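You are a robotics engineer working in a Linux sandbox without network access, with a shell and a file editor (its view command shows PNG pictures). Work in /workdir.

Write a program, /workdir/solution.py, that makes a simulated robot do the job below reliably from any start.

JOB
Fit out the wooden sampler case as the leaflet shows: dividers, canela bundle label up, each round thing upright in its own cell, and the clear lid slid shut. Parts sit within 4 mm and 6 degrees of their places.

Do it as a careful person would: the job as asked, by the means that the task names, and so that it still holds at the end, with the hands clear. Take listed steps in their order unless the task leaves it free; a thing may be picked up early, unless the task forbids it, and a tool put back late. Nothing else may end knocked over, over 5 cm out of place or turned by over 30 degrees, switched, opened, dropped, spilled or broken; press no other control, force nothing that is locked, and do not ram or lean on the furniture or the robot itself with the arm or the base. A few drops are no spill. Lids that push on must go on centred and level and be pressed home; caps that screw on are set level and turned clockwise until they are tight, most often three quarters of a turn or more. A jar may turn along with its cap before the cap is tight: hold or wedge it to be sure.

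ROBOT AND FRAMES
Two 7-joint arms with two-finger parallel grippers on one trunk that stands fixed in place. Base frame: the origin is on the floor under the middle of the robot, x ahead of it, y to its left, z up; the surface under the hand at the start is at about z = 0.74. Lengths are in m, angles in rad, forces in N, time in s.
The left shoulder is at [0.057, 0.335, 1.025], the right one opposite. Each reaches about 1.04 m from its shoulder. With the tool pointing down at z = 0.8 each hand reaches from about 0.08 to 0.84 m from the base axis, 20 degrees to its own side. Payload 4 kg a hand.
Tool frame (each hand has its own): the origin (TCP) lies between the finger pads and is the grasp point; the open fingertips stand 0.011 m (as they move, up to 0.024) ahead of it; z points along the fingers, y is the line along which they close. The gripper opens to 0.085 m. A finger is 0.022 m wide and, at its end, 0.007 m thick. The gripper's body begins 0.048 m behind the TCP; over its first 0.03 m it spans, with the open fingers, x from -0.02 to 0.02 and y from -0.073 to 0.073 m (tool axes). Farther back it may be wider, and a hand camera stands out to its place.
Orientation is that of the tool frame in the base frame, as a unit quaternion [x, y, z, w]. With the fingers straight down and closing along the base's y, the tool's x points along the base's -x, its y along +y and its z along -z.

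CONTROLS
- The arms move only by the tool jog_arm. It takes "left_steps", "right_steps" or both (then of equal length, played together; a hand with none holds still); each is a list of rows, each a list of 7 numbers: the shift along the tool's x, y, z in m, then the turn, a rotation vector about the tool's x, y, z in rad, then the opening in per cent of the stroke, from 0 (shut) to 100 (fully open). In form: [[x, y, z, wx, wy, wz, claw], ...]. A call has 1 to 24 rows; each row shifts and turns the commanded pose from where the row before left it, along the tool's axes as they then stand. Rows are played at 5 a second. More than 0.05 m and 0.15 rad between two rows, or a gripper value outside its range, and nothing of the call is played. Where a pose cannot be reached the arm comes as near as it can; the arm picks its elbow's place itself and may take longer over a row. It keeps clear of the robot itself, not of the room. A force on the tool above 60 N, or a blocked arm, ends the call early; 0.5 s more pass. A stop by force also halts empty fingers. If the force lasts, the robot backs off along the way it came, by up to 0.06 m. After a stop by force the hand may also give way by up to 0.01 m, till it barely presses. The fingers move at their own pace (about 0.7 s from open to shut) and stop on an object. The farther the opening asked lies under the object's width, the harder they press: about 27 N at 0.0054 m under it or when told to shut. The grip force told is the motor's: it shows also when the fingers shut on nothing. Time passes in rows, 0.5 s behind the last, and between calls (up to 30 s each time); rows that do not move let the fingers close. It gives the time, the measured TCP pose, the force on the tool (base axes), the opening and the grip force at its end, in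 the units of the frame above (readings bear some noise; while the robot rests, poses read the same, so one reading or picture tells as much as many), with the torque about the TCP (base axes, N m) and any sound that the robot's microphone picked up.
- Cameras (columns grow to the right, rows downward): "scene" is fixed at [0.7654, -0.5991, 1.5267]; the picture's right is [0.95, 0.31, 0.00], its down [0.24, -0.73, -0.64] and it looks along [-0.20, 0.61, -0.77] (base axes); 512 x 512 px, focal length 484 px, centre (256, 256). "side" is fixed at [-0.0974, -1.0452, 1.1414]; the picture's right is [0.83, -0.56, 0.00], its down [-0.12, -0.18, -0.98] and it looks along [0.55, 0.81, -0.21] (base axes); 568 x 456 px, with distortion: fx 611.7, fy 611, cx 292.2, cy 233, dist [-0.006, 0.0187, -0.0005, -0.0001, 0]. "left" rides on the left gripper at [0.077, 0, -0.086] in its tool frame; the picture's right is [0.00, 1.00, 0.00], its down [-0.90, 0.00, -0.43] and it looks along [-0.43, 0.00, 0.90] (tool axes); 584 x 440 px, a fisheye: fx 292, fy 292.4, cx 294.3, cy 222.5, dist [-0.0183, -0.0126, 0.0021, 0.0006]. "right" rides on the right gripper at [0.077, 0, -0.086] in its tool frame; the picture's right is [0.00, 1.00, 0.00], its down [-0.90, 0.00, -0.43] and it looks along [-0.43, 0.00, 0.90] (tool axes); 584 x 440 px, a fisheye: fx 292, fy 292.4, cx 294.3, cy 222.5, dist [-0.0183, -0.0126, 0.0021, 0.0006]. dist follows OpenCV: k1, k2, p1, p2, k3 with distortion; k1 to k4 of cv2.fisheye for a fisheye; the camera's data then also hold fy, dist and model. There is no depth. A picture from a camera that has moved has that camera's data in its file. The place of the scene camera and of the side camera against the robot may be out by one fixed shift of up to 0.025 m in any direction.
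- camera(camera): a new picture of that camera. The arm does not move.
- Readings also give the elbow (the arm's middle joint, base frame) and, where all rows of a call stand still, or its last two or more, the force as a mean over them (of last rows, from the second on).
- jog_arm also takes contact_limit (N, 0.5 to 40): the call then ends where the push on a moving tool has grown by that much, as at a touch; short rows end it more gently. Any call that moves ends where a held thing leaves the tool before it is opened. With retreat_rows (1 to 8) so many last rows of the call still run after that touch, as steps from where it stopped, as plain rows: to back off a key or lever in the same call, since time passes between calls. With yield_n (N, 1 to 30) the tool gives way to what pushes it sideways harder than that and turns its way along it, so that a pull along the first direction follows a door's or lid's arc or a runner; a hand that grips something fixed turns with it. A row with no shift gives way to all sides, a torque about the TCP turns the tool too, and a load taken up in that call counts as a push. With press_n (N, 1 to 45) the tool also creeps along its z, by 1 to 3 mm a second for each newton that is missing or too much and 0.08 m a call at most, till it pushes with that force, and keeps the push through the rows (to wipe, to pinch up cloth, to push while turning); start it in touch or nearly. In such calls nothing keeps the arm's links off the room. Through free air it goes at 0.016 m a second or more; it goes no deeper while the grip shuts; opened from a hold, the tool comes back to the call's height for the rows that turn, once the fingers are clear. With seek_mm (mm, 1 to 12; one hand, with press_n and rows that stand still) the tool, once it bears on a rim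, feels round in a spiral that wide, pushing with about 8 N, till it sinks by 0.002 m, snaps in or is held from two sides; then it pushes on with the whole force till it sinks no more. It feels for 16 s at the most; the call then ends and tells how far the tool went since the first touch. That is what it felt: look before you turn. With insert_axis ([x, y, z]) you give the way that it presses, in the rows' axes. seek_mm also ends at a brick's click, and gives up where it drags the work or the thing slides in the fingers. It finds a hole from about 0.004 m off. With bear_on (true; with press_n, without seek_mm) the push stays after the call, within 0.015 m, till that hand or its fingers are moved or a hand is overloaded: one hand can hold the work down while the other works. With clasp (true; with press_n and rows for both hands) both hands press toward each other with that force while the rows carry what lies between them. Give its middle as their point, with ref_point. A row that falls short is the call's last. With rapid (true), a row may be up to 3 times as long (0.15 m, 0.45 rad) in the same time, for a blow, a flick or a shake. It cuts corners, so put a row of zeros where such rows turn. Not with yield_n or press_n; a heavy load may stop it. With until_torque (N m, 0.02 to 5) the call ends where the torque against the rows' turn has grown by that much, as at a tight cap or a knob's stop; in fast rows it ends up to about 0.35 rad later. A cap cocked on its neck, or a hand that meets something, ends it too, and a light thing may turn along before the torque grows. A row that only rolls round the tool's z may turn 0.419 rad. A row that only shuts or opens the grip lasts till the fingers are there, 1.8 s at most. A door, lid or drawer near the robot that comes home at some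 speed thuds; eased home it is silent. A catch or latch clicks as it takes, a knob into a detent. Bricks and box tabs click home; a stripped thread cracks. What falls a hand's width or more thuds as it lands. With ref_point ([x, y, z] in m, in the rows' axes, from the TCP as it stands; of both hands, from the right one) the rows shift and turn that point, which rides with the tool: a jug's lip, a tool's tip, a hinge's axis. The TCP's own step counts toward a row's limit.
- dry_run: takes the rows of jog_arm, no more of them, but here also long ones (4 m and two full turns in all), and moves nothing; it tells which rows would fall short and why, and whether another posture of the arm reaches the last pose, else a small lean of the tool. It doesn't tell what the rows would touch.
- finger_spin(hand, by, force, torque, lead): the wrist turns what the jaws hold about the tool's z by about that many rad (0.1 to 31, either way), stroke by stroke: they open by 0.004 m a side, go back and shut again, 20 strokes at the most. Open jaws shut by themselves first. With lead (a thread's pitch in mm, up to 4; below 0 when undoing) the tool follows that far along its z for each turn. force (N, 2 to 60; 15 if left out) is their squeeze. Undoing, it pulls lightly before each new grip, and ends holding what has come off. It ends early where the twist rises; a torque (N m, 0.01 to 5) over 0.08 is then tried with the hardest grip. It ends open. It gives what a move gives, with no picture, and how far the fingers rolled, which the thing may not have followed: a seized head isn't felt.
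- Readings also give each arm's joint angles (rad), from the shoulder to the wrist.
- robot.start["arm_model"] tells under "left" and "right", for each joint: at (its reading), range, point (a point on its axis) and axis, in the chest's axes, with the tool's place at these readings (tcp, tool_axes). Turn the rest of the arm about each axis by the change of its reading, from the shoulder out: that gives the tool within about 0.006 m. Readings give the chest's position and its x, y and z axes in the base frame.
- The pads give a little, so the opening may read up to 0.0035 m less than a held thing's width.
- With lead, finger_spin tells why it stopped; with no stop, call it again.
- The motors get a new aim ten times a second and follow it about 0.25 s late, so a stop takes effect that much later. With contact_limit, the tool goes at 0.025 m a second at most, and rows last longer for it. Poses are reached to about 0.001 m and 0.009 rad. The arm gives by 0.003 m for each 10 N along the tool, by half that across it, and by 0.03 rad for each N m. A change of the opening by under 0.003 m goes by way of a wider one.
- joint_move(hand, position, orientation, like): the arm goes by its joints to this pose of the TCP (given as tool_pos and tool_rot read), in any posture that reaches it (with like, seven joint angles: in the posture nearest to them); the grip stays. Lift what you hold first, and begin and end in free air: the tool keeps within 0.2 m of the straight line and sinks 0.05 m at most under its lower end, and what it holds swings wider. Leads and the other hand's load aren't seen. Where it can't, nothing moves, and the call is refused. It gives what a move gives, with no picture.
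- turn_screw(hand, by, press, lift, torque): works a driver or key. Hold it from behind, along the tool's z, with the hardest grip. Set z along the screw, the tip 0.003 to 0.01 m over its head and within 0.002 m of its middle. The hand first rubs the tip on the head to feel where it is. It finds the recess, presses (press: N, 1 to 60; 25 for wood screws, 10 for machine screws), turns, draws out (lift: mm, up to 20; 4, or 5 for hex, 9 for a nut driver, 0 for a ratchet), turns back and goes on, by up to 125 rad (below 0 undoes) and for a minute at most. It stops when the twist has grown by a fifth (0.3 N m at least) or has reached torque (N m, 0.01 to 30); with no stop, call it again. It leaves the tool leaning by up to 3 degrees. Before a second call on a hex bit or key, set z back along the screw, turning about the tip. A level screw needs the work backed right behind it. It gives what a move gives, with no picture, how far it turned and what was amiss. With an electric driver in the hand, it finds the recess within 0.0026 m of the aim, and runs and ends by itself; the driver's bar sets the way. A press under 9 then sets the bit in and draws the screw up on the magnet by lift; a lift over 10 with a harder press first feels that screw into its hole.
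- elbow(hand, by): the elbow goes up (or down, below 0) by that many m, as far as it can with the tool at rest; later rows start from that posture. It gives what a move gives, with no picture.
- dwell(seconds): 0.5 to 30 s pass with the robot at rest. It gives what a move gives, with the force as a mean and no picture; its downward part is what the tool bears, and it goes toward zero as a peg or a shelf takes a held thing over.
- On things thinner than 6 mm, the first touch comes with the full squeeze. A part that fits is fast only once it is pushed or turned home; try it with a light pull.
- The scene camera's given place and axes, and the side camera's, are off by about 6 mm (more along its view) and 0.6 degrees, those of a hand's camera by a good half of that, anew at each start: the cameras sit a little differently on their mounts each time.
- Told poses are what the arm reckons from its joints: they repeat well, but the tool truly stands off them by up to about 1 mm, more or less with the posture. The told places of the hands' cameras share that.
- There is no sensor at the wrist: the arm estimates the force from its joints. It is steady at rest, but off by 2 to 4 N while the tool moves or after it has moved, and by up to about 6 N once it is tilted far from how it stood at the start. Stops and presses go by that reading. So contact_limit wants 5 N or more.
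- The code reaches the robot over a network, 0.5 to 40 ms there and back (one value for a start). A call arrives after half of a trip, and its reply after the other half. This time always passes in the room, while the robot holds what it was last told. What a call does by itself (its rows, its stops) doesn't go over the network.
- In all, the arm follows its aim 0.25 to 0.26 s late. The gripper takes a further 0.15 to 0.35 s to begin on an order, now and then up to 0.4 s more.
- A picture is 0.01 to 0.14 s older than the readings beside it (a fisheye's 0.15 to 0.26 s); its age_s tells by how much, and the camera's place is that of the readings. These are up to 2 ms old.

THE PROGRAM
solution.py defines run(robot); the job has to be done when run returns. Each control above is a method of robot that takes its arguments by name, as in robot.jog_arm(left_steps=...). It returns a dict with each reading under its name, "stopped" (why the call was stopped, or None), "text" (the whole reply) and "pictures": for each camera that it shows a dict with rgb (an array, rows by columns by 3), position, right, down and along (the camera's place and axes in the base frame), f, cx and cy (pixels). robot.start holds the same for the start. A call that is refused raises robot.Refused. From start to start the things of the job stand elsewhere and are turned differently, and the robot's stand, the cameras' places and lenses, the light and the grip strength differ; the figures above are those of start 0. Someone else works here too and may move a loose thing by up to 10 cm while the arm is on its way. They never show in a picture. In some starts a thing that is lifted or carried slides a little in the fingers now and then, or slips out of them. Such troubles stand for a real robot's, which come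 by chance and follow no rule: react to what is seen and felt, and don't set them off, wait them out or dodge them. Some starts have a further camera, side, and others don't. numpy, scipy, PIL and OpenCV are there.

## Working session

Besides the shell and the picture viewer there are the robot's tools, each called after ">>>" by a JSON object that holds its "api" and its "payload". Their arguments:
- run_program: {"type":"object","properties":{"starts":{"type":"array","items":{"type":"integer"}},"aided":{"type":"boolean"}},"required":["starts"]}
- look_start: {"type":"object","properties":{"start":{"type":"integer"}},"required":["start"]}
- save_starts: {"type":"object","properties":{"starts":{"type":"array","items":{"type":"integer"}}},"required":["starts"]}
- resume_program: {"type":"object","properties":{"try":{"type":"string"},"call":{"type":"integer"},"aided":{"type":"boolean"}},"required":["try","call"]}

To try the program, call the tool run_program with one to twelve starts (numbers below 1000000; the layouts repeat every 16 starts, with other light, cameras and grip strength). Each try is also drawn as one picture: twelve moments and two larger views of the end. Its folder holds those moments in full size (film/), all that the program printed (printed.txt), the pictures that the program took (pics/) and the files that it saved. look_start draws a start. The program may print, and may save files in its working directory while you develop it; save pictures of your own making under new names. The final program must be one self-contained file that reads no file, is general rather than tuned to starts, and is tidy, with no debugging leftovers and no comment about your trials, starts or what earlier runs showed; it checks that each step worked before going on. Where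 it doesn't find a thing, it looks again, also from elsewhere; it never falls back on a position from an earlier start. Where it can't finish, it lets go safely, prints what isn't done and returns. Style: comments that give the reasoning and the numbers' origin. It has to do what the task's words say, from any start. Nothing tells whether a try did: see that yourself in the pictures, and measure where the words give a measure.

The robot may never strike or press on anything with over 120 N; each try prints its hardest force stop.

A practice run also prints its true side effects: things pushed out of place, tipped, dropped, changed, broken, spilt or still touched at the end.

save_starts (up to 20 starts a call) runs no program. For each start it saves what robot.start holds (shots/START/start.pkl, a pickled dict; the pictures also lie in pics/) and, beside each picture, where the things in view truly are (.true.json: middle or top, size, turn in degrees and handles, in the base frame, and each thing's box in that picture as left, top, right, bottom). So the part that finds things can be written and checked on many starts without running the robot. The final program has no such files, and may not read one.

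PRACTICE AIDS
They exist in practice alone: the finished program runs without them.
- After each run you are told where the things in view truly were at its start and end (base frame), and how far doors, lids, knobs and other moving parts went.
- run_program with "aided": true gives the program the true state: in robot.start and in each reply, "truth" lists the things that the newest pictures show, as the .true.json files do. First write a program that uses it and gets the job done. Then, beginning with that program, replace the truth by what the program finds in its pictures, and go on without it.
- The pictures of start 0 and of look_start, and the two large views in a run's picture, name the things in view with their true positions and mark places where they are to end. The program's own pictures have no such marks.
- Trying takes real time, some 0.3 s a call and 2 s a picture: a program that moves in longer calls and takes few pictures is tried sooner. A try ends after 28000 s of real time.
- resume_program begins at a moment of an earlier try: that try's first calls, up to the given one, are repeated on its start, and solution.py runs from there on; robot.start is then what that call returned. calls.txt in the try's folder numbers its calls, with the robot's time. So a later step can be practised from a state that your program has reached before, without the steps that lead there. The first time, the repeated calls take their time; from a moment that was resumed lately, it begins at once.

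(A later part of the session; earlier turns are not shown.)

```bash
cd /workdir; cat src/d_things.py
```

```text
# ---------------------------------------------------------------- the kit
# Sizes (mm) were measured on the parts. The case's frame is that of the leaflet's view from above:
# x to the right, y to the back, z up from the table. The lid comes in over the low front wall.

REACHABLE = (0.15, 1.25, -0.75, 0.8)        # x0, x1, y0, y1: more than the arms can reach
FLOOR, RIB_TOP, LEDGE, RIM = 6 * MM, 27 * MM, 46 * MM, 56 * MM
LID_TRAVEL = 146 * MM                       # from the nose on the ledge, 8 mm short of the lips, to shut


def case_shape():
    prisms = [box(-102, 102, -84, 84, 0, 6), box(-102, 102, 75, 84, 0, 56), box(-102, 102, -84, -75, 0, 46)]
    for s in (-1, 1):       # side wall up to the ledge, the groove's outer cheek, the lip over the groove
        prisms += [box(s * 93, s * 102, -84, 84, 0, 46), box(s * 97.5, s * 102, -84, 84, 0, 56),
                   box(s * 93, s * 102, -63, 84, 50, 56)]
    # Of its inner edges only those of the rim stand out; the groove's and the floor's lie in shade.
    return Shape(prisms, bevel=0.3, trusted=lambda p: (np.abs(p[:, :2]) > (101, 83)).any(1) | (p[:, 2] > 55)
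                 | ((p[:, 2] > 45) & (p[:, 1] < -74)))


CASE = case_shape()


def calibrate(groups, arms):
    """Find how each hand camera really sits, from the open pads and from the case.

    The pads tie the camera to the tool, the case's level rim of known size fixes its lean.
    `groups` are [views, pose]: views between which the case did not move; the poses are mended too.
    """
    def settle(x):
        for arm, mount in zip(arms, x[:12].reshape(2, 6)):
            arm.mount[:] = mount
        return [T @ flat(*step, z=0) for (_, T), step in zip(groups, x[12:].reshape(-1, 3))]

    def misfits(x):
        poses = settle(x)
        # The task puts the cameras about 3.5 mm and 0.35 degrees off.
        return np.concatenate([(o.shift(o.view.tool if k is None else poses[k]) - offset) * weight
                               for o, k, offset, weight in edges] + [x[:12] / np.tile(np.repeat([3 * MM, 0.3 * DEG], 3), 2)])

    x = np.r_[arms[0].mount, arms[1].mount, np.zeros(3 * len(groups))]
    for within in (10, 6, 4, 2.5, 1.5, 1.0)[2 * x.any():]:
        edges = []
        for k, T in enumerate(settle(x)):
            for view in groups[k][0]:
                for o, key in ((Outline(view, CASE, T, [view.hand], 2 * within + 2, WOOD), k),
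                               (Outline(view, OPEN_PADS, view.tool, (), 2 * within + 2, BLACK), None)):
                    if o.count:
                        offset, weight = o.found(within)
                        edges.append((o, key, offset, weight * o.outer))
        x = least_squares(misfits, x, loss='cauchy', f_scale=within / 2, x_scale=MM, max_nfev=6).x
    for group, T in zip(groups, settle(x)):
        group[1] = T


class Hold:
    """How a part is held (mm): its width between the pads, how far the tips reach below its top,
    how far its middle lies toward the camera, and how far off its place it is let go."""

    def __init__(self, width, depth, ahead=0, release=(0, 0, 0)):
        self.width, self.depth, self.ahead = width * MM, depth * MM, ahead * MM
        self.release = pose(np.array(release) * MM)


class Sign:
    """Points on a part (mm) with their normals that tell which way up it lies: the pictures show
    edges there, or else a colour that isn't the part's, to a degree above `least`. Where the
    repeating `pattern` is -1, a point should look plain."""

    def __init__(self, points, normals, edges, least, pattern=1):
        self.points, self.normals, self.edges, self.least = np.array(points) * MM, np.array(normals), edges, least
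        self.pattern = np.resize(pattern, len(points))

    def evidence(self, views, T, colour, covers):
        """Above 0 if the sign is seen where a part at T has it, below 0 if it's missing, 0 if hidden."""
        points, normals = apply(T, self.points), self.normals @ T[:3, :3].T
        total = weight = 0
        for view in views:
            pixels, sight = view.project(points), unit(view.eye - points)
            w = (np.clip(np.sum(sight * normals, 1) - 0.2, 0, 1) ** 2 * view.holds(pixels)
                 * ~hidden(view.eye, points + 3 * MM * sight, [view.hand, *covers], 0))
            image = view.grain[..., 0] if self.edges else 1 - view.owned(colour)
            total, weight = total + np.mean(w * (self.pattern * sample(image, pixels) - self.least)), weight + w.mean()
        return total / (weight + 0.03)


def rings(radii, z):
    return [(*point, z) for radius in radii for point in drum(radius, 0, 0, 16)[0]]


class Thing:
    """Something in the room: `face` is the level patch it is searched by, `look` the edges it is
    fitted by while it stands, `body` the prism it is traced and pinched by once it has fallen."""

    def __init__(self, name, shape, colour=None, face=None, look=None, place=None, period=np.pi,
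                 hold=None, body=None, sign=None):
        self.name, self.shape, self.colour, self.hold, self.sign = name, shape, colour, hold, sign
        self.face = face and Shape([face])
        self.look = look or shape
        self.body = body and Shape([body], step=8, least=1 + bool(period), limbs=True)
        self.place = place and pose((place[0] * MM, place[1] * MM, place[2] * MM), place[3] * DEG * UP)
        self.period = period        # the turn after which it looks the same; 0 for round things
        self.pose = None
        self.lost = False           # if so, its pose only tells where to begin looking
        self.searches = 0           # for it in vain, since it was lost
        self.fitted = False         # it has been seen in its place in the case

    @property
    def height(self):
        return self.shape.skin[:, 2].max()

    @property
    def centre(self):
        return apply(self.pose, (self.body or self.shape).middle)

    @property
    def upright(self):
        return self.pose[2, 2] > np.cos(1 * DEG)

    def distance(self, T):
        """How far any of its points would have to move for it to stand at T."""
        return np.linalg.norm(apply(T, self.shape.skin) - apply(self.pose, self.shape.skin), axis=1).max()

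    def turns(self):
        """The turns about its own axis that change nothing."""
        return [pose(turn=a * UP) for a in np.arange(0, 6.28, self.period or 7.5 * DEG)]

    def grips(self, tilt):
        """The tool in the thing's frame; a tilted pad's lower corner keeps to the hold's depth."""
        tips = (-self.hold.ahead, 0, self.height - self.hold.depth + 11 * MM * abs(np.sin(tilt)))
        grip = hand_pose(tips, 0, tilt) @ pose((0, 0, -fingertip(self.hold.width)))
        return [grip, pose(turn=np.pi * UP) @ grip] if self.period > np.pi else [grip]

    def slack(self, shift, turn):
        """The freedoms of a thing that stands on a level surface."""
        return freedoms(x=shift, y=shift, yaw=turn) if self.period else freedoms(x=shift, y=shift)


def divider(name, length, place, notches=(), ahead=0, drop=0):
    """`notches` are the middles (x, z) of its half laps, which are 6 mm wide and 12 mm deep."""
    board = box(-length / 2, length / 2, -2, 2, 0, 24)
    points = [(x + a, y, z + b) for x, z in notches for a in (-2, 0, 2) for b in (-3, 0, 3) for y in (-2, 2)]
    sign = Sign(points, [(0, y / 2, 0) for _, y, _ in points], edges=True, least=0.5) if notches else None
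    # The holder leaves the top 15 mm free for the fingers.
    return Thing(name, Shape([board], bevel=0.3, step=3, least=6), ((0.51, -0.29, -0.45), (0.06, 0.06, 0.5), 0.5),
                 place=place, hold=Hold(4, 13.5, ahead, (0, 0, drop)), body=board, sign=sign)


def pot(name, diameter, height, tint, cell, spread=(0.13, 0.13, 0.45), gloss=0.55, hollow=False):
    prism, depth = drum(diameter / 2, 0, height), 15
    rim = Shape([prism], bevel=0.8, step=2.5, trusted=lambda points: points[:, 2] > 1)
    # The burner has a hollow top; tins and tubs have a bottom of bare metal or card.
    sign = Sign(rings((11, 13), height), UP, True, 0.24) if hollow else Sign(rings((8, 14), 0), -UP, False, 0.45)
    # The cells leave no room for the fingers: the tips stop 1.5 mm above the dividers (30 mm),
    # and the pot slides down the rest of the way between the pads.
    return Thing(name, Shape([prism], step=6), (tint, spread, gloss), prism, rim, (*cell, 6, 0), period=0,
                 hold=Hold(diameter, depth, release=(0, 0, 31.5 + depth - height - 6)),
                 body=drum(diameter / 2 - 0.3, 0, height, 24), sign=sign)


class Room:
    """What is known of the table and the things on it."""

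    def __init__(self):
        self.arms = []
        self.area = np.array(REACHABLE)     # narrowed to the mat once that is seen
        self.walls = Thing('walls', None)
        self.case = Thing('case', CASE, WOOD, box(-102, 102, -84, 84, 0, 50), period=2 * np.pi)
        # The leaflet leans away on a stand; a wedge holds both.
        wedge = Shape([([(-3, 0), (196, 0), (196, 270)], -213, 213)], step=20, axes=np.roll(np.eye(3), 1, 1))
        self.leaflet = Thing('leaflet', wedge, face=box(-210, 210, 0, 50, 0, 1))
        block = box(-40, 40, -70, 70, 0, 17)
        # Its four slots are 36 mm apart and 9 mm deep.
        comb = Shape([box(-40, 40, -70, 70, 0, 8)] + [box(-40, 40, max(y - 15, -70), min(y + 15, 70), 0, 17)
                                                      for y in range(-72, 73, 36)])
        self.holder = Thing('divider holder', comb, ((0.48, -0.02, -0.8), (0.12, 0.12, 0.45), 0), block)
        bar = box(-87.5, 87.5, -14.5, 14.5, 0, 34)
        # The wrap is folded to a ridge across each end.
        wrapped = Shape([([(-87.5, 17), (-85, 0), (85, 0), (87.5, 17), (85, 34), (-85, 34)], -14.5, 14.5)],
                        bevel=3, axes=np.array([(1., 0, 0), (0, 0, 1), (0, -1, 0)]), limbs=True)
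        # Opposite the label, two bare bars show through the wrap, which is pale between them.
        stripes = Sign([(x, y, 0) for x in range(-70, 71, 10) for y in (-10.5, -4, 4, 10.5)], -UP, False, 0.2, (1, -1, -1, 1))
        self.bundle = Thing('canela bundle', Shape([bar]), ((0.29, 0.09, 0), (0.09, 0.07, 0.35), 0), bar, wrapped,
                            place=(0, 58, 6, 0), hold=Hold(29, 21, release=(0, -15, 0.5)), body=bar, sign=stripes)
        # In the order of the leaflet, which is also that of their slots in the holder.
        self.dividers = [divider('plain long divider', 185, (0, 37.2, 6, 0), drop=24.5),
                         divider('slotted long divider', 185, (0, -20.4, 6, 0), [(-31.6, 18), (31.6, 18)]),
                         divider('left short divider', 109, (-31.6, -20, 6, 90), [(0, 6)], ahead=18),
                         divider('right short divider', 109, (31.6, -20, 6, 90), [(0, 6)], ahead=18)]
        self.pots = [pot('copal tin', 38, 33, (-0.54, 0.34, 0.1), (-63.3, 8.5)),
                     pot('mirra tin', 38, 33, (0.38, -1.05, 0.1), (0, 8.5), spread=(0.11, 0.25, 0.45), gloss=0.65),
                     pot('rosa tin', 38, 33, (0.85, 0.42, -0.25), (63.3, 8.5), spread=(0.13, 0.09, 0.45)),
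                     pot('champa tub', 36, 37, (-0.22, -0.17, 0.3), (-63.3, -48.5), spread=(0.08, 0.08, 0.35), gloss=0.1),
                     pot('clay burner', 40, 30, (0.8, -0.28, -0.55), (0, -48.5), spread=(0.09, 0.09, 0.6), gloss=0.1, hollow=True),
                     pot('pino tub', 36, 37, (0.68, 0.75, -0.4), (63.3, -48.5), gloss=0.15)]
        # The clear plate barely shows, so the lid is followed by its handle, which is its origin.
        handle = box(-35, 35, -7.5, 7.5, 2.5, 18.5)
        self.lid = Thing('lid', Shape([handle, box(-96, 96, -7.5, 150.5, 0, 2.5)]), ((0.52, -0.14, -0.3), (0.13, 0.13, 0.55), 0),
                         handle, Shape([handle], bevel=2, step=2), place=(0, -75.5, 46, 0), period=2 * np.pi,
                         hold=Hold(15, 14), body=handle)
        self.holder.pose = flat(0, 0)       # out of the way, until it is found and takes the dividers along
        for k, part in enumerate(self.dividers):
            part.pose = self.holder.pose @ pose((0, (54 - 36 * k) * MM, 8 * MM))
        self.parts = [self.bundle, *self.dividers, *self.pots, self.lid]
        self.things = [self.walls, self.leaflet, self.case, self.holder, *self.parts]

    def solids(self, *skip):
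        return [(t.shape, t.pose) for t in self.things if t.pose is not None and not t.lost and t not in skip]

    def clearance(self, points, *skip):
        """The least distance from the points to any known thing, up to 30 mm."""
        least = 30 * MM
        for shape, T in self.solids(*skip):
            local = apply(inv(T), points)
            near = local[np.linalg.norm(local - shape.middle, axis=1) < shape.radius + least]
            if len(near):
                least = min(least, shape.distance(near).min())
        return least

    def map_table(self, views):
        """The green mat covers the table, and the room's walls rise at its left and far edges."""
        mat = Overhead(views, MAT, 0, REACHABLE)
        green = mat.match > 0.35
        rows, columns = (np.flatnonzero(count > 0.3 * count.max()) for count in (green.sum(1), green.sum(0)))
        self.area = np.r_[mat.xs[rows[[0, -1]]], mat.ys[columns[[0, -1]]]]
        far, left = self.area[[1, 3]] / MM
        self.walls.shape = Shape([box(0, 1500, left, 1200, 0, 900), box(far, 1500, -1200, 1200, 0, 900)], step=500)
        self.walls.pose = flat(0, 0)

    def find_leaflet(self, views):
        """White paper may be overexposed, so it is known by the mat that it hides behind its bottom edge."""
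        plane = Overhead(views, MAT, 0, self.area, [(self.case.shape, self.case.pose)])
        plane.match = plane.seen - plane.match
        # It faces the robot, to be read.
        return plane.sweep(self.leaflet.face, np.arange(-111, -68, 1.5) * DEG, back=20 * MM)[1]

    def refit(self, thing, views, T, twists):
        """(pose, agreement) of a thing near T, whose edges other things may hide."""
        look, colour, skip = thing.look, END_GRAIN if thing is self.lid else thing.colour, ()
        if thing is self.holder:
            # Its dark sides are hard to make out, so it is fitted as one with the dividers in it.
            skip, colour = [part for part in self.inside(thing) if part in self.dividers and not part.lost], None
            boards = [apply(inv(thing.pose) @ part.pose, part.shape.skin) / MM for part in skip]
            look = Shape([box(-40, 40, -70, 70, 0, 17), *(box(*np.c_[b.min(0), b.max(0)].ravel()) for b in boards)])
        covers = self.solids(thing, self.walls, self.lid, *skip)
        T, agree = fit(views, look, T, twists, colour, covers, thing in self.parts)
        if thing is self.bundle:
            # Its long sides fit as well when it has been moved along them; the mat then shows at one end.
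            spine = apply(T, np.linspace((-78, 0, 32), (78, 0, 32), 40) * MM)
            agree *= share(views, MAT, spine, covers) < 0.02
        return T, agree

    def find(self, thing, views, sure=False):
        """Search the table for a thing that stands on it. Returns its pose or None.

        Close views can be `sure`: they show a fallen pot's outline to differ from a standing one's.
        """
        carried = self.inside(thing)
        # What is in the case hides its wood, so it is then known by the mat that it hides.
        filled = thing is self.case and len(carried) > 0
        plane = Overhead(views, MAT if filled else thing.colour, thing.face.skin[:, 2].max(), self.area + (-0.05, 0, -0.02, 0),
                         self.solids(thing, self.walls, *carried, *(arm.load for arm in self.arms if arm.load is self.lid)))
        plane.match = plane.seen - plane.match if filled else plane.match
        score, T = plane.sweep(thing.face, np.arange(0, 180, 6) * DEG if thing.period else [0])
        if score < 0.25:
            return None
        if thing is self.holder:
            # The dividers hide its ends, which puts the search up to half a slot off; they also tell the ends apart.
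            T, agree = max((self.refit(thing, views, T @ turn @ pose((0, y * MM, 0)), thing.slack(10 * MM, 7 * DEG))
                            for turn in thing.turns() for y in (0, -15, 15)), key=lambda found: found[1])
            return T if agree > 0.55 else None
        starts, slack = [T], thing.slack(15 * MM, 7 * DEG)
        if thing is self.case:
            # It is nearly square, and deep shade inside it can put the search a quarter turn off.
            starts += [plane.sweep(thing.face, yaw_of(T) + np.radians([84, 90, 96]))[1], *[thing.pose] * filled]
        if thing.pose is not None:
            starts = [nearest(T, thing.pose, thing.period and np.pi) for T in starts]
        if thing is self.case:
            covers = self.solids(thing, self.walls, self.lid, *carried)
            T, agree = max((fit(views, CASE, T, slack, WOOD, covers) for T in starts), key=lambda found: found[1])
        else:
            T, agree = self.refit(thing, views, starts[0], slack)
        return T if agree > (0.65 if sure else 0.55 if filled else 0.3 if score < 0.5 else 0) else None

    def trace(self, part, views, reach, sure):
        """The pose of a fallen part within reach of where it was last, or None if it isn't seen."""
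        # All but the pots are pale brown, as are the floor and the bare table, so only pots are
        # looked for beside the mat; they are also the ones that roll.
        area = self.area + ((0, 0, 0, 0) if part.period else (-0.04, 0.04, -0.2, 0.04))
        area = np.clip(part.centre[[0, 0, 1, 1]] + reach * np.array([-1, 1, -1, 1]), area[[0, 0, 2, 2]], area[[1, 1, 3, 3]])
        alike = [(t.body, t.pose) for t in self.parts if part.period and t.period and t is not part and not t.lost]
        firm = [(t.shape, t.pose) for t in (self.case, self.holder)]
        score, T = Trace(views, part.body, part.colour, area, self.solids(part, self.walls, self.lid), alike, firm).anywhere()
        note('trace', part, part.pose if T is None else T, score)
        # Where there is none, the best match in close views scores up to 0.45 for a brown thing. A pot's
        # colour is its own, but little of it shows when it stands on its head in a cell.
        least = (0.5 if part.period else 0.22) * (1 if sure else 0.6) * 0.85 ** min(part.searches, 2)
        return T if score > least else None

    def right_way_up(self, part, views, T):
        """Of the poses in which the part fills the same space as at T, the one that its sign bears out."""
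        def merit(U):
            # Where the sign can't be seen, upright is the likeliest; a short divider fits its place no other way.
            prior = 1 if part in self.dividers[2:] and self.in_place(part, 8 * MM, U) else 0.01 * U[2, 2]
            # The bundle is 5 mm higher than wide, which its outline seldom gets wrong.
            prior += 0.05 * abs(U[:3, 2] @ T[:3, 2]) * (part is self.bundle)
            return prior + (part.sign.evidence(views, U, part.colour, self.solids(part, self.walls, self.lid)) if part.sign else 0)

        middle = pose(part.body.middle)
        rolls = np.arange(0, 360, 90 if part in (self.bundle, self.lid) else 180) * DEG
        return max((T @ middle @ pose(turn=(roll, 0, 0)) @ inv(middle) for roll in rolls), key=merit)

    def rested(self, part, T):
        """T, set level if it is within 9 degrees and 4 mm of lying flat on the mat or in the case."""
        axes = np.r_[T[:3, :3].T, -T[:3, :3].T]
        upward = axes[axes[:, 2].argmax()] if part.period or abs(T[2, 2]) > 0.7 else unit(UP - T[2, 2] * T[:3, 2])
        middle = pose(apply(T, part.body.middle))
        level = middle @ pose(turn=np.cross(upward, UP)) @ inv(middle) @ T
        foot = apply(level, part.shape.skin)[:, 2].min() - TABLE
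        x, y = np.abs(apply(inv(self.case.pose), middle[:3, 3])[:2])
        ground = 0 if x > 102 * MM or y > 84 * MM else FLOOR
        return lifted(level, ground - foot) if upward[2] > np.cos(9 * DEG) and abs(foot - ground) < 4 * MM else T

    def misplacement(self, part, T=None):
        """The part's place as seen from where it is (or from T): a twist in its own frame."""
        T = part.pose if T is None else T
        return twist_of(inv(T) @ nearest(self.case.pose @ part.place, T, part.period))

    def in_place(self, part, shift=3 * MM, T=None):
        """The task allows 4 mm and 6 degrees; the rest is left for the error of the pictures."""
        off = self.misplacement(part, T)
        return np.linalg.norm(off[:3]) < shift and np.linalg.norm(off[3:]) < 4 * DEG

    def follow(self, thing, views, shift=8 * MM, turn=4 * DEG):
        """(pose, agreement) of a thing that stands about where it is thought to."""
        slack, T = thing.slack(shift, turn), thing.pose
        if thing in self.dividers and self.in_place(thing, 8 * MM) or thing is self.lid and self.in_grooves():
            # It has next to no play lengthwise there, and its ends hardly show against the wood.
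            slack, T = slack[1:], T @ pose((self.misplacement(thing)[0], 0, 0))
        T, agree = self.refit(thing, views, T, slack)
        if thing is self.case:
            # The arm's height is out by up to 1 mm, which from close by makes the case seem 2 px too wide.
            T, agree = self.refit(thing, views, T, freedoms(x=2 * MM, y=2 * MM, z=1.5 * MM, yaw=0.5 * DEG))
            T[2, 3] = TABLE
        return T, agree

    def convincing(self, thing):
        """The least agreement at which a thing is believed to stand there."""
        # A part's edges are faint against the case's wood, and so are the case's under the lid.
        if thing in self.inside(self.case) or thing is self.case and self.lid.pose is not None and self.in_grooves():
            return 0.45
        # The holder, when it stands one slot off, still agrees to 0.6.
        return 0.72 if thing is self.holder else 0.6

    def in_grooves(self):
        """Whether the lid lies on the ledge with its nose under the lips."""
        x, y, z, *turn = self.misplacement(self.lid)
        return abs(x) < 6 * MM and y < LID_TRAVEL - 8 * MM and -7.5 * MM < z < 12 * MM and np.linalg.norm(turn) < 10 * DEG

    def inside(self, thing):
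        """The parts that stand in the case or in the holder."""
        if thing.pose is None or thing not in (self.case, self.holder):
            return []
        bounds = thing.shape.skin.max(0)[:2]
        return [p for p in self.parts if p.pose is not None and all(p is not arm.load for arm in self.arms)
                and np.all(np.abs(apply(inv(thing.pose), p.pose[:3, 3])[:2]) < bounds)]

    def put(self, thing, T):
        """Note a thing's pose; what stands in it goes along."""
        for part in self.inside(thing):
            part.pose = T @ inv(thing.pose) @ part.pose
        thing.pose = T

    def plate_contrast(self, views, T):
        """How much greyer the mat is just inside than just outside the rim of a lid plate at T."""
        along = np.linspace(0.1, 0.9, 30)[:, None]
        corners = np.array([(-96, -7.5, 2), (-96, 150.5, 2), (96, 150.5, 2), (96, -7.5, 2)]) * MM
        steps = []
        for view, (a, b) in itertools.product(views, zip(corners, corners[1:])):
            inward = unit(np.cross(b - a, UP))
            pixels = view.project(apply(T, np.array([a + along * (b - a) + k * MM * inward for k in (3, 5, -3, -5)])))
            tint = sample(view.tint, pixels) @ np.float32([0.7, 0.5, 0.3])
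            clear = sample(view.free(self.solids(self.lid, self.walls)), pixels).min(0) > 0.9
            steps += list((tint[:2].mean(0) - tint[2:].mean(0))[clear])
        return np.mean(np.clip(steps, -0.1, 0.1)) if len(steps) > 20 else 0.0

    def face_lid(self, views, T):
        """The handle looks the same from both sides; the plate decides, which can't lie in the table or the case."""
        def merit(T):
            skin = apply(T, self.lid.shape.skin)
            sunk = max(TABLE - skin[:, 2].min(), -CASE.distance(apply(inv(self.case.pose), skin)).min())
            return self.plate_contrast(views, T) - 0.5 * max(0, sunk - 8 * MM)

        return max((T @ pose(turn=a * UP) for a in (0, np.pi)), key=merit)


def nearest(T, other, period):
    """T, turned about its own axis by whole periods (freely if 0) to come closest to the other."""
    turn = yaw_of(inv(T) @ other)
    return T @ pose(turn=(turn - wrap(turn, period) if period else turn) * UP)
```

```bash
cd /workdir; sed -n 1,360p src/f_job.py
```

```text
# ---------------------------------------------------------------- the job

class Job:
    def __init__(self, robot):
        self.robot, self.room = robot, Room()
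        self.right, self.left = self.room.arms = [Arm(robot, side, self.room) for side in ('right', 'left')]
        self.busy = self.right      # the arm that is at work
        self.surveys = 0
        self.failed_pinches = []

    # ------------------------------------------------------------ looking

    def park(self, arm):
        if np.linalg.norm(arm.lack(arm.berth)[:3]) > 0.02:
            arm.travel(arm.berth)

    def engage(self, arm):
        self.park(arm.other)
        self.busy = arm
        return arm

    def survey(self):
        """Pictures of the whole table from 0.3 m above it, each time from other places."""
        back, aside = ((0, 0), (0.08, -0.06), (0.04, 0.05))[self.surveys % 3]
        self.surveys += 1
        views = []
        for arm, x, y, azimuth in ((self.right, 0.56, -0.2, 90), (self.left, 0.56, 0.28, -90),
                                   (self.left, 0.55, 0.28, 0), (self.right, 0.58, -0.05, 0)):
            # At first both hands may stay out, each on its own side.
            if len(views) == 3 or arm.other.tool[1, 3] * np.sign(y) > -0.14:
                self.engage(arm)
            arm.travel(hand_pose((x - back, y + aside, 1.05), azimuth * DEG), claw=STROKE)
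            arm.straighten()
            arm.run([], rest=2)
            views.append(arm.look())
        return views

    def vantage(self, target, offsets, arms=None):
        """A picture of a point from one of the offsets, or as near to one as a camera can come."""
        arms = [arm for arm in self.room.arms if arm.load] or arms or self.room.arms
        options = []
        for arm, offset, (back, up), azimuth, tilt in itertools.product(
                arms, offsets, ((0, 0), (0.05, 0.02), (0.1, 0.05), (0.2, 0.05)), np.radians(range(0, 360, 30)), np.radians([0, 20])):
            eye = target + offset + up * UP + back * unit(np.r_[(0.5, 0) - target[:2], 0])
            T = hand_pose(eye, azimuth, tilt) @ pose(-CAMERA[:3, 3])
            astray = np.arccos(unit(target - eye) @ (T @ CAMERA)[:3, 2])
            options.append((3 * astray ** 2 + 20 * back + 2 * tilt + 0.5 * np.linalg.norm(arm.lack(T)[:3]) + arm.strain(T), arm, T))
        for cost, arm, T in sorted(options, key=lambda option: option[0]):
            if cost < np.inf and burden(arm, T, STROKE, arm.load) < 1.5 and arm.posture(T) is not None:
                self.engage(arm).travel(T, claw=None if arm.load else STROKE)
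                return arm.look()
        raise Setback('no camera can get there')

    def seek(self, thing, views):
        """The pose of a thing that stands on the table; if the views don't show it, others are taken."""
        for aside in (-0.08, 0.08, 0):
            T = self.room.find(thing, views)
            if T is not None:
                return T
            views = [self.vantage(thing.centre, [(0, aside, 0.3)])] if self.right.load or self.left.load else self.survey()
        raise Setback(f'the {thing.name} is nowhere to be seen')

    def take_stock(self):
        room = self.room
        views = [arm.look() for arm in room.arms] + self.survey()
        room.map_table(views)
        group = [views, self.seek(room.case, views)]
        calibrate([group], room.arms)
        room.case.pose = group[1]
        room.map_table(views)
        room.leaflet.pose = room.find_leaflet(views)
        room.put(room.holder, self.seek(room.holder, views))
        for part in (*room.pots, room.bundle, room.lid):
            T = room.find(part, views)
            part.pose, part.lost = (room.case.pose, True) if T is None else (T, False)
        room.lid.pose = room.face_lid(views, room.lid.pose)
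        self.study_case(group)

    def study_case(self, group):
        """Close pictures by both hands: they tell the case's front from its back and calibrate the cameras."""
        room, case, ways = self.room, self.room.case, []

        def both_ways(views):
            return [(views, *room.refit(case, views, case.pose @ pose(turn=a * UP), case.slack(12 * MM, 4 * DEG))) for a in (0, np.pi)]

        for arm in room.arms:
            views = [self.vantage(case.centre, [(0, 0, 0.19) + side * case.pose[:3, 1] for side in (-0.06, 0.06)], [arm])]
            ways.append(both_ways(views))
            if max(agree for *_, agree in ways[-1]) < 0.8:
                self.watch(case, views[0])
                ways[-1] = both_ways(views)
        say('case', np.round([[f[2] for f in w] for w in ways], 2).tolist())
        groups = [[views, T] for views, T, _ in max(zip(*ways), key=lambda fits: sum(f[2] for f in fits))]
        group[1] = nearest(group[1], groups[0][1], np.pi)
        calibrate([group, *groups], room.arms)
        case.pose = groups[-1][1]

    def watch(self, thing, view):
        """Note where a thing stands now. Returns how far that is from where it was thought to be."""
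        room, least = self.room, self.room.convincing(thing)
        T, agree = room.follow(thing, [view])
        if agree < 0.75 and thing is room.case:
            # A part that sticks on its way in takes the case along.
            far, better = room.follow(thing, [view], 32 * MM, 6 * DEG)
            T, agree = (far, better) if better > max(agree + 0.1, 0.72) else (T, agree)
        note('watch', thing, T, agree)
        # In poor light, faint edges are enough if they are just where they should be.
        if agree < (0.3 if thing.distance(T) < 2.5 * MM else least):
            # A load hides too much of the picture for a search.
            T = room.find(thing, [view], sure=True) if thing.face and least > 0.5 and not self.busy.load else None
            if T is None:
                raise Setback(f'the {thing.name} is not where it was', lost=thing)
        moved = thing.distance(T)
        room.put(thing, T)
        return moved

    def check_load(self, arm, view):
        """Measure whether the load has slid along the pads. Returns how far."""
        part = arm.load
        if arm.opening < arm.width - 4 * MM:
            raise Setback(f'the {part.name} sits badly in the fingers')
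        seen = part.pose @ arm.bias
        still = self.room.refit(part, [view], seen, freedoms(x=0.3 * MM, z=0.3 * MM))[1]
        T, agree = self.room.refit(part, [view], seen, freedoms(x=4 * MM, z=11 * MM))
        T = T @ inv(arm.bias)
        note('load%.2f' % still, part, T, agree)
        slid = np.linalg.norm(T[:3, 3] - part.pose[:3, 3])
        # The camera sees a divider edge-on, which tells too little; that one is checked by touch.
        if slid < 2.5 * MM or agree < still + 0.1 or part in self.room.dividers:
            return 0.0
        part.pose, arm.grasp = T, inv(arm.tool) @ T
        return slid

    def locate(self, part):
        """Find a part that has fallen or was moved, whichever way it lies."""
        room, below = self.room, part.centre * (1, 1, 0) + TABLE * UP
        near = [self.vantage(below, [(0, 0, 0.28)])]
        for thing in (room.case, room.holder):
            if np.linalg.norm((thing.centre - below)[:2]) < 0.2:
                self.watch(thing, near[0])
        last = part.pose
        stood = part.upright and last[2, 3] < TABLE + 9 * MM or part is room.lid and room.in_grooves()
        if stood and self.still_stands(part, near):
            return
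        # A second view, from another side at each search, tells heights and shows a board that stands on edge.
        aside = pose(turn=(yaw_of(last) + 1.5 + part.searches) * UP)[:3, 0]
        near.append(self.vantage(below, [side * aside + 0.22 * UP for side in (0.12, -0.12)]))
        for reach, standing in ((0.22, False), (0.22, True), (2.0, True), (2.0, False)):
            views = near if reach < 1 else self.survey() if standing else views
            part.pose = last
            T = part.face and room.find(part, views) if standing else room.trace(part, views, reach, sure=False)
            if T is not None:
                part.pose = T
                T = self.examine(part, near[:reach < 1])
            if T is not None:
                part.pose, part.lost, part.searches = T, False, 0
                note('located', part, part.pose, 0)
                return
        part.pose, part.searches = last, part.searches + 1
        raise Setback(f'the {part.name} is nowhere to be seen')

    def still_stands(self, part, views):
        """Whether a part that was not seen to fall stands where it did, or else somewhere on the mat."""
        room, last = self.room, part.pose
        T, agree = room.follow(part, views)
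        note('still', part, T, agree)
        part.lost = agree < room.convincing(part) + 0.1
        for wide in (False, True):
            if part.lost and part.face and (T := room.find(part, self.survey() if wide else views)) is not None:
                part.pose = T
                views = [self.vantage(part.centre, [(0, 0, 0.2)])]
                T, agree = room.follow(part, views)
                note('moved', part, T, agree)
                part.pose, part.lost = last, agree < 0.7
        if not part.lost:
            part.pose = room.face_lid(views, T) if part is room.lid and not room.in_grooves() else T
        return not part.lost

    def examine(self, part, views):
        """The pose of a part that was glimpsed, from slanting views of a pot's ends or a long part's sides."""
        room, seen = self.room, []
        for _ in range(3):
            axis = np.cross(part.pose[:3, 0], UP) if part.period else part.pose[:3, 2] * (1, 1, 0)
            axis = unit(axis) if np.linalg.norm(axis) > 0.5 else np.array([0., 1., 0.])
            if any(abs(axis @ other) > 0.75 for other in seen):
                break
            seen.append(axis)
            views = views + [self.vantage(part.centre, [side * axis + 0.16 * UP]) for side in (0.12, -0.12)]
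            T = room.trace(part, views, part.body.radius + 0.04, sure=True)
            if T is None:
                return None
            part.pose = T
        part.pose = room.rested(part, room.right_way_up(part, views, part.pose))
        T = room.follow(part, views, 4 * MM, 2 * DEG)[0] if part.upright else part.pose
        return room.face_lid(views, T) if part is room.lid else T

    def verify(self, part, view):
        """Measure where a part stands in the case; if it seems out of place, a look from straight above decides."""
        room = self.room
        self.watch(room.case, view)
        T, agree = room.follow(part, [view])
        note('watch', part, T, agree)
        if agree > room.convincing(part) and room.in_place(part, T=T):
            part.pose = T
            return
        view = self.vantage(part.centre, [(0, 0, 0.17)])
        self.watch(room.case, view)
        self.watch(part, view)
        if not room.in_place(part):
            part.fitted = False
            raise Setback(f'the {part.name} is not in its place')

    def review(self):
        """Look once more at all that stands loose in the case; the dividers are locked in their notches."""
        room = self.room
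        view = self.vantage(room.case.centre, [(0, 0, 0.2) + side * room.case.pose[:3, 1] for side in (-0.05, 0.05)])
        for part in (room.bundle, *room.pots):
            self.verify(part, view)

    # ------------------------------------------------------------ taking and setting down

    def seize(self, arm, part, grip, width):
        arm.grip(0)
        if not max(width - 4 * MM, EMPTY) < arm.opening < width + 2 * MM:
            raise Setback(f'the {part.name} is not in the fingers', lost=part)
        # The pads centre the part and square it; along them it stays where it stood.
        arm.load, arm.width, arm.grasp = part, width, inv(grip)
        arm.grasp[[0, 2], 3] = (inv(arm.tool) @ part.pose)[[0, 2], 3]
        part.pose = arm.tool @ arm.grasp

    def take(self, part, placing=True):
        """Take hold of a part that stands upright. Returns the way that was chosen."""
        room, hold = self.room, part.hold
        for _ in range(4):
            way = choose(room, part, placing)
            if way is None:
                raise Setback(f'no hand can reach the {part.name}')
            arm = self.engage(way.arm)
            arm.travel(lifted(way.pick(part), hold.depth + 25 * MM), claw=hold.width + SPARE)
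            view = arm.look()
            # One divider looks like the next, so it is the holder that tells which is which.
            if part in room.inside(room.holder) and self.watch(room.holder, view) > 10 * MM:
                continue
            if self.watch(part, view) < 10 * MM:
                break
        else:
            raise Setback(f'the {part.name} does not hold still', lost=part)
        goal = way.pick(part)
        arm.settle(lifted(goal, hold.depth + 4 * MM))
        if arm.descend(goal) > 2 * MM:
            raise Setback(f'the fingers met something above the {part.name}', lost=part)
        self.seize(arm, part, way.grip, hold.width)
        return way

    def fetch(self, part, placing=True):
        """Take a part and lift it; a picture notes how it sits in the fingers, for later comparison."""
        way = self.take(part, placing)
        arm = way.arm
        seen, agree = self.room.refit(part, [arm.look()], part.pose, freedoms(x=2 * MM, z=2 * MM))
        note('bias', part, seen, agree)
        arm.bias = inv(part.pose) @ seen
        arm.rise(20 * MM)
        return way

    def over(self, arm, spot, foot):
        """The tool pose that holds the load over a spot in the case's frame, its foot so high over the table."""
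        return lifted(self.room.case.pose @ spot, foot - spot[2, 3]) @ inv(arm.grasp)

    def steady(self, arm):
        """Whether a picture finds the case and the load where they were thought to be."""
        view = arm.look()
        return self.watch(self.room.case, view) + self.check_load(arm, view) < 3 * MM

    def carry(self, arm, spot):
        """Bring the load over a spot, 19 mm above the case's rim."""
        for _ in range(4):
            arm.travel(self.over(arm, spot, 75 * MM))
            if self.steady(arm):
                break
        goal = self.over(arm, spot, spot[2, 3])
        if arm.strain(goal) == np.inf or self.room.clearance(apply(goal, WRIST.skin), arm.load) < 5 * MM:
            raise Setback('the case is no longer within easy reach')
        arm.settle(self.over(arm, spot, 75 * MM))

    def sink(self, arm, spot, foot):
        if arm.descend(self.over(arm, spot, foot)) > 2 * MM:
            raise Setback(f'the {arm.load.name} met something on its way into the case')

    def hover(self, arm, spot, foot):
        """Lower the load to just above where it goes in, and aim anew from close by."""
        self.sink(arm, spot, foot)
        for _ in range(3):
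            arm.settle(self.over(arm, spot, foot))
            if self.steady(arm):
                return arm.settle(self.over(arm, spot, foot))
            if np.linalg.norm(arm.lack(self.over(arm, spot, foot))[:2]) > 8 * MM:
                break
        raise Setback(f'the case or the {arm.load.name} does not hold still')

    def let_go(self, arm, T, spare=2.5 * MM):
        part, arm.load = arm.load, None
        part.pose = T
        arm.grip(arm.width + spare)

    def withdraw(self, arm):
        arm.move(arm.above(arm.aim, 0.065), rest=2, pace=0.3)

    def put_down(self, arm, path=()):
        """Set the load on a free place of the mat, as near to upright as the grip allows."""
        arm.straighten()
        part, spot = arm.load, free_spot(arm, path)
        arm.travel(lifted(spot, 25 * MM) @ inv(arm.grasp))
        arm.settle(lifted(spot, 25 * MM) @ inv(arm.grasp))
        arm.descend(lifted(spot, -10 * MM) @ inv(arm.grasp), limit=6, pace=0.05)
        self.let_go(arm, spot, SPARE)
        part.lost = not part.upright
        arm.move(arm.aim @ pose((0, 0, -40 * MM)), pace=0.3)
        self.withdraw(arm)

    def rub(self, arm, down, radius):
        """Circle the hand, pressed down by so much, so that what it bears on finds its notch."""
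        base = arm.aim
        ring = [pose((r * np.cos(a), r * np.sin(a), -down)) @ base
                for a, r in zip(np.arange(20) * np.pi / 4, np.minimum(np.linspace(0.5, 1.5, 20), 1) * radius)]
        arm.run([*ring, lifted(base, -down), base])

    def bed(self, arm, goal):
        """Press down to the goal, rubbing where it sticks. Returns whether the tool got there."""
        for radius in (1.5 * MM, 2.5 * MM, None):
            # The arm gives 0.3 mm a newton, so 3 mm beyond the goal make a firm touch.
            arm.descend(lifted(goal, -3 * MM), limit=8, pace=0.07)
            high = -arm.lack(goal)[2]
            note('bed', self.room.case, self.room.case.pose, high / MM)
            if high < 2.5 * MM or not radius:
                return high < 2.5 * MM
            self.rub(arm, 2 * MM, radius)

    def reach_over(self, part, point, shift=np.zeros(3)):
        """Bring the shut fingertips 30 mm over a point on a part. Returns the arm and its pose at the touch."""
        arm, T = best_touch(self.room, part, point, shift)
        self.engage(arm).travel(lifted(T, 30 * MM), claw=0)
        arm.settle(lifted(T, 30 * MM))
        return arm, T

    def tamp(self, part):
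        """Press a divider home with the shut fingertips, which also tells how high it stands."""
        # The plain one is pressed with the tips 7.5 mm to the front, so that the fingers clear the bundle.
        aside = -7.5 * MM * self.room.case.pose[:3, 1] * (part is self.room.dividers[0])
        arm, goal = self.reach_over(part, part.pose[:3, 3] + part.height * UP + aside)
        if not self.bed(arm, goal):
            part.pose = lifted(part.pose, -arm.lack(goal)[2] + 1 * MM)
            raise Setback(f'the {part.name} does not go down', lost=part)

    def seat(self, way):
        """Push a divider down into its notches and let it go."""
        arm, part = way.arm, way.arm.load
        home = self.bed(arm, self.over(arm, way.spot, FLOOR))
        self.let_go(arm, self.room.case.pose @ way.spot)
```

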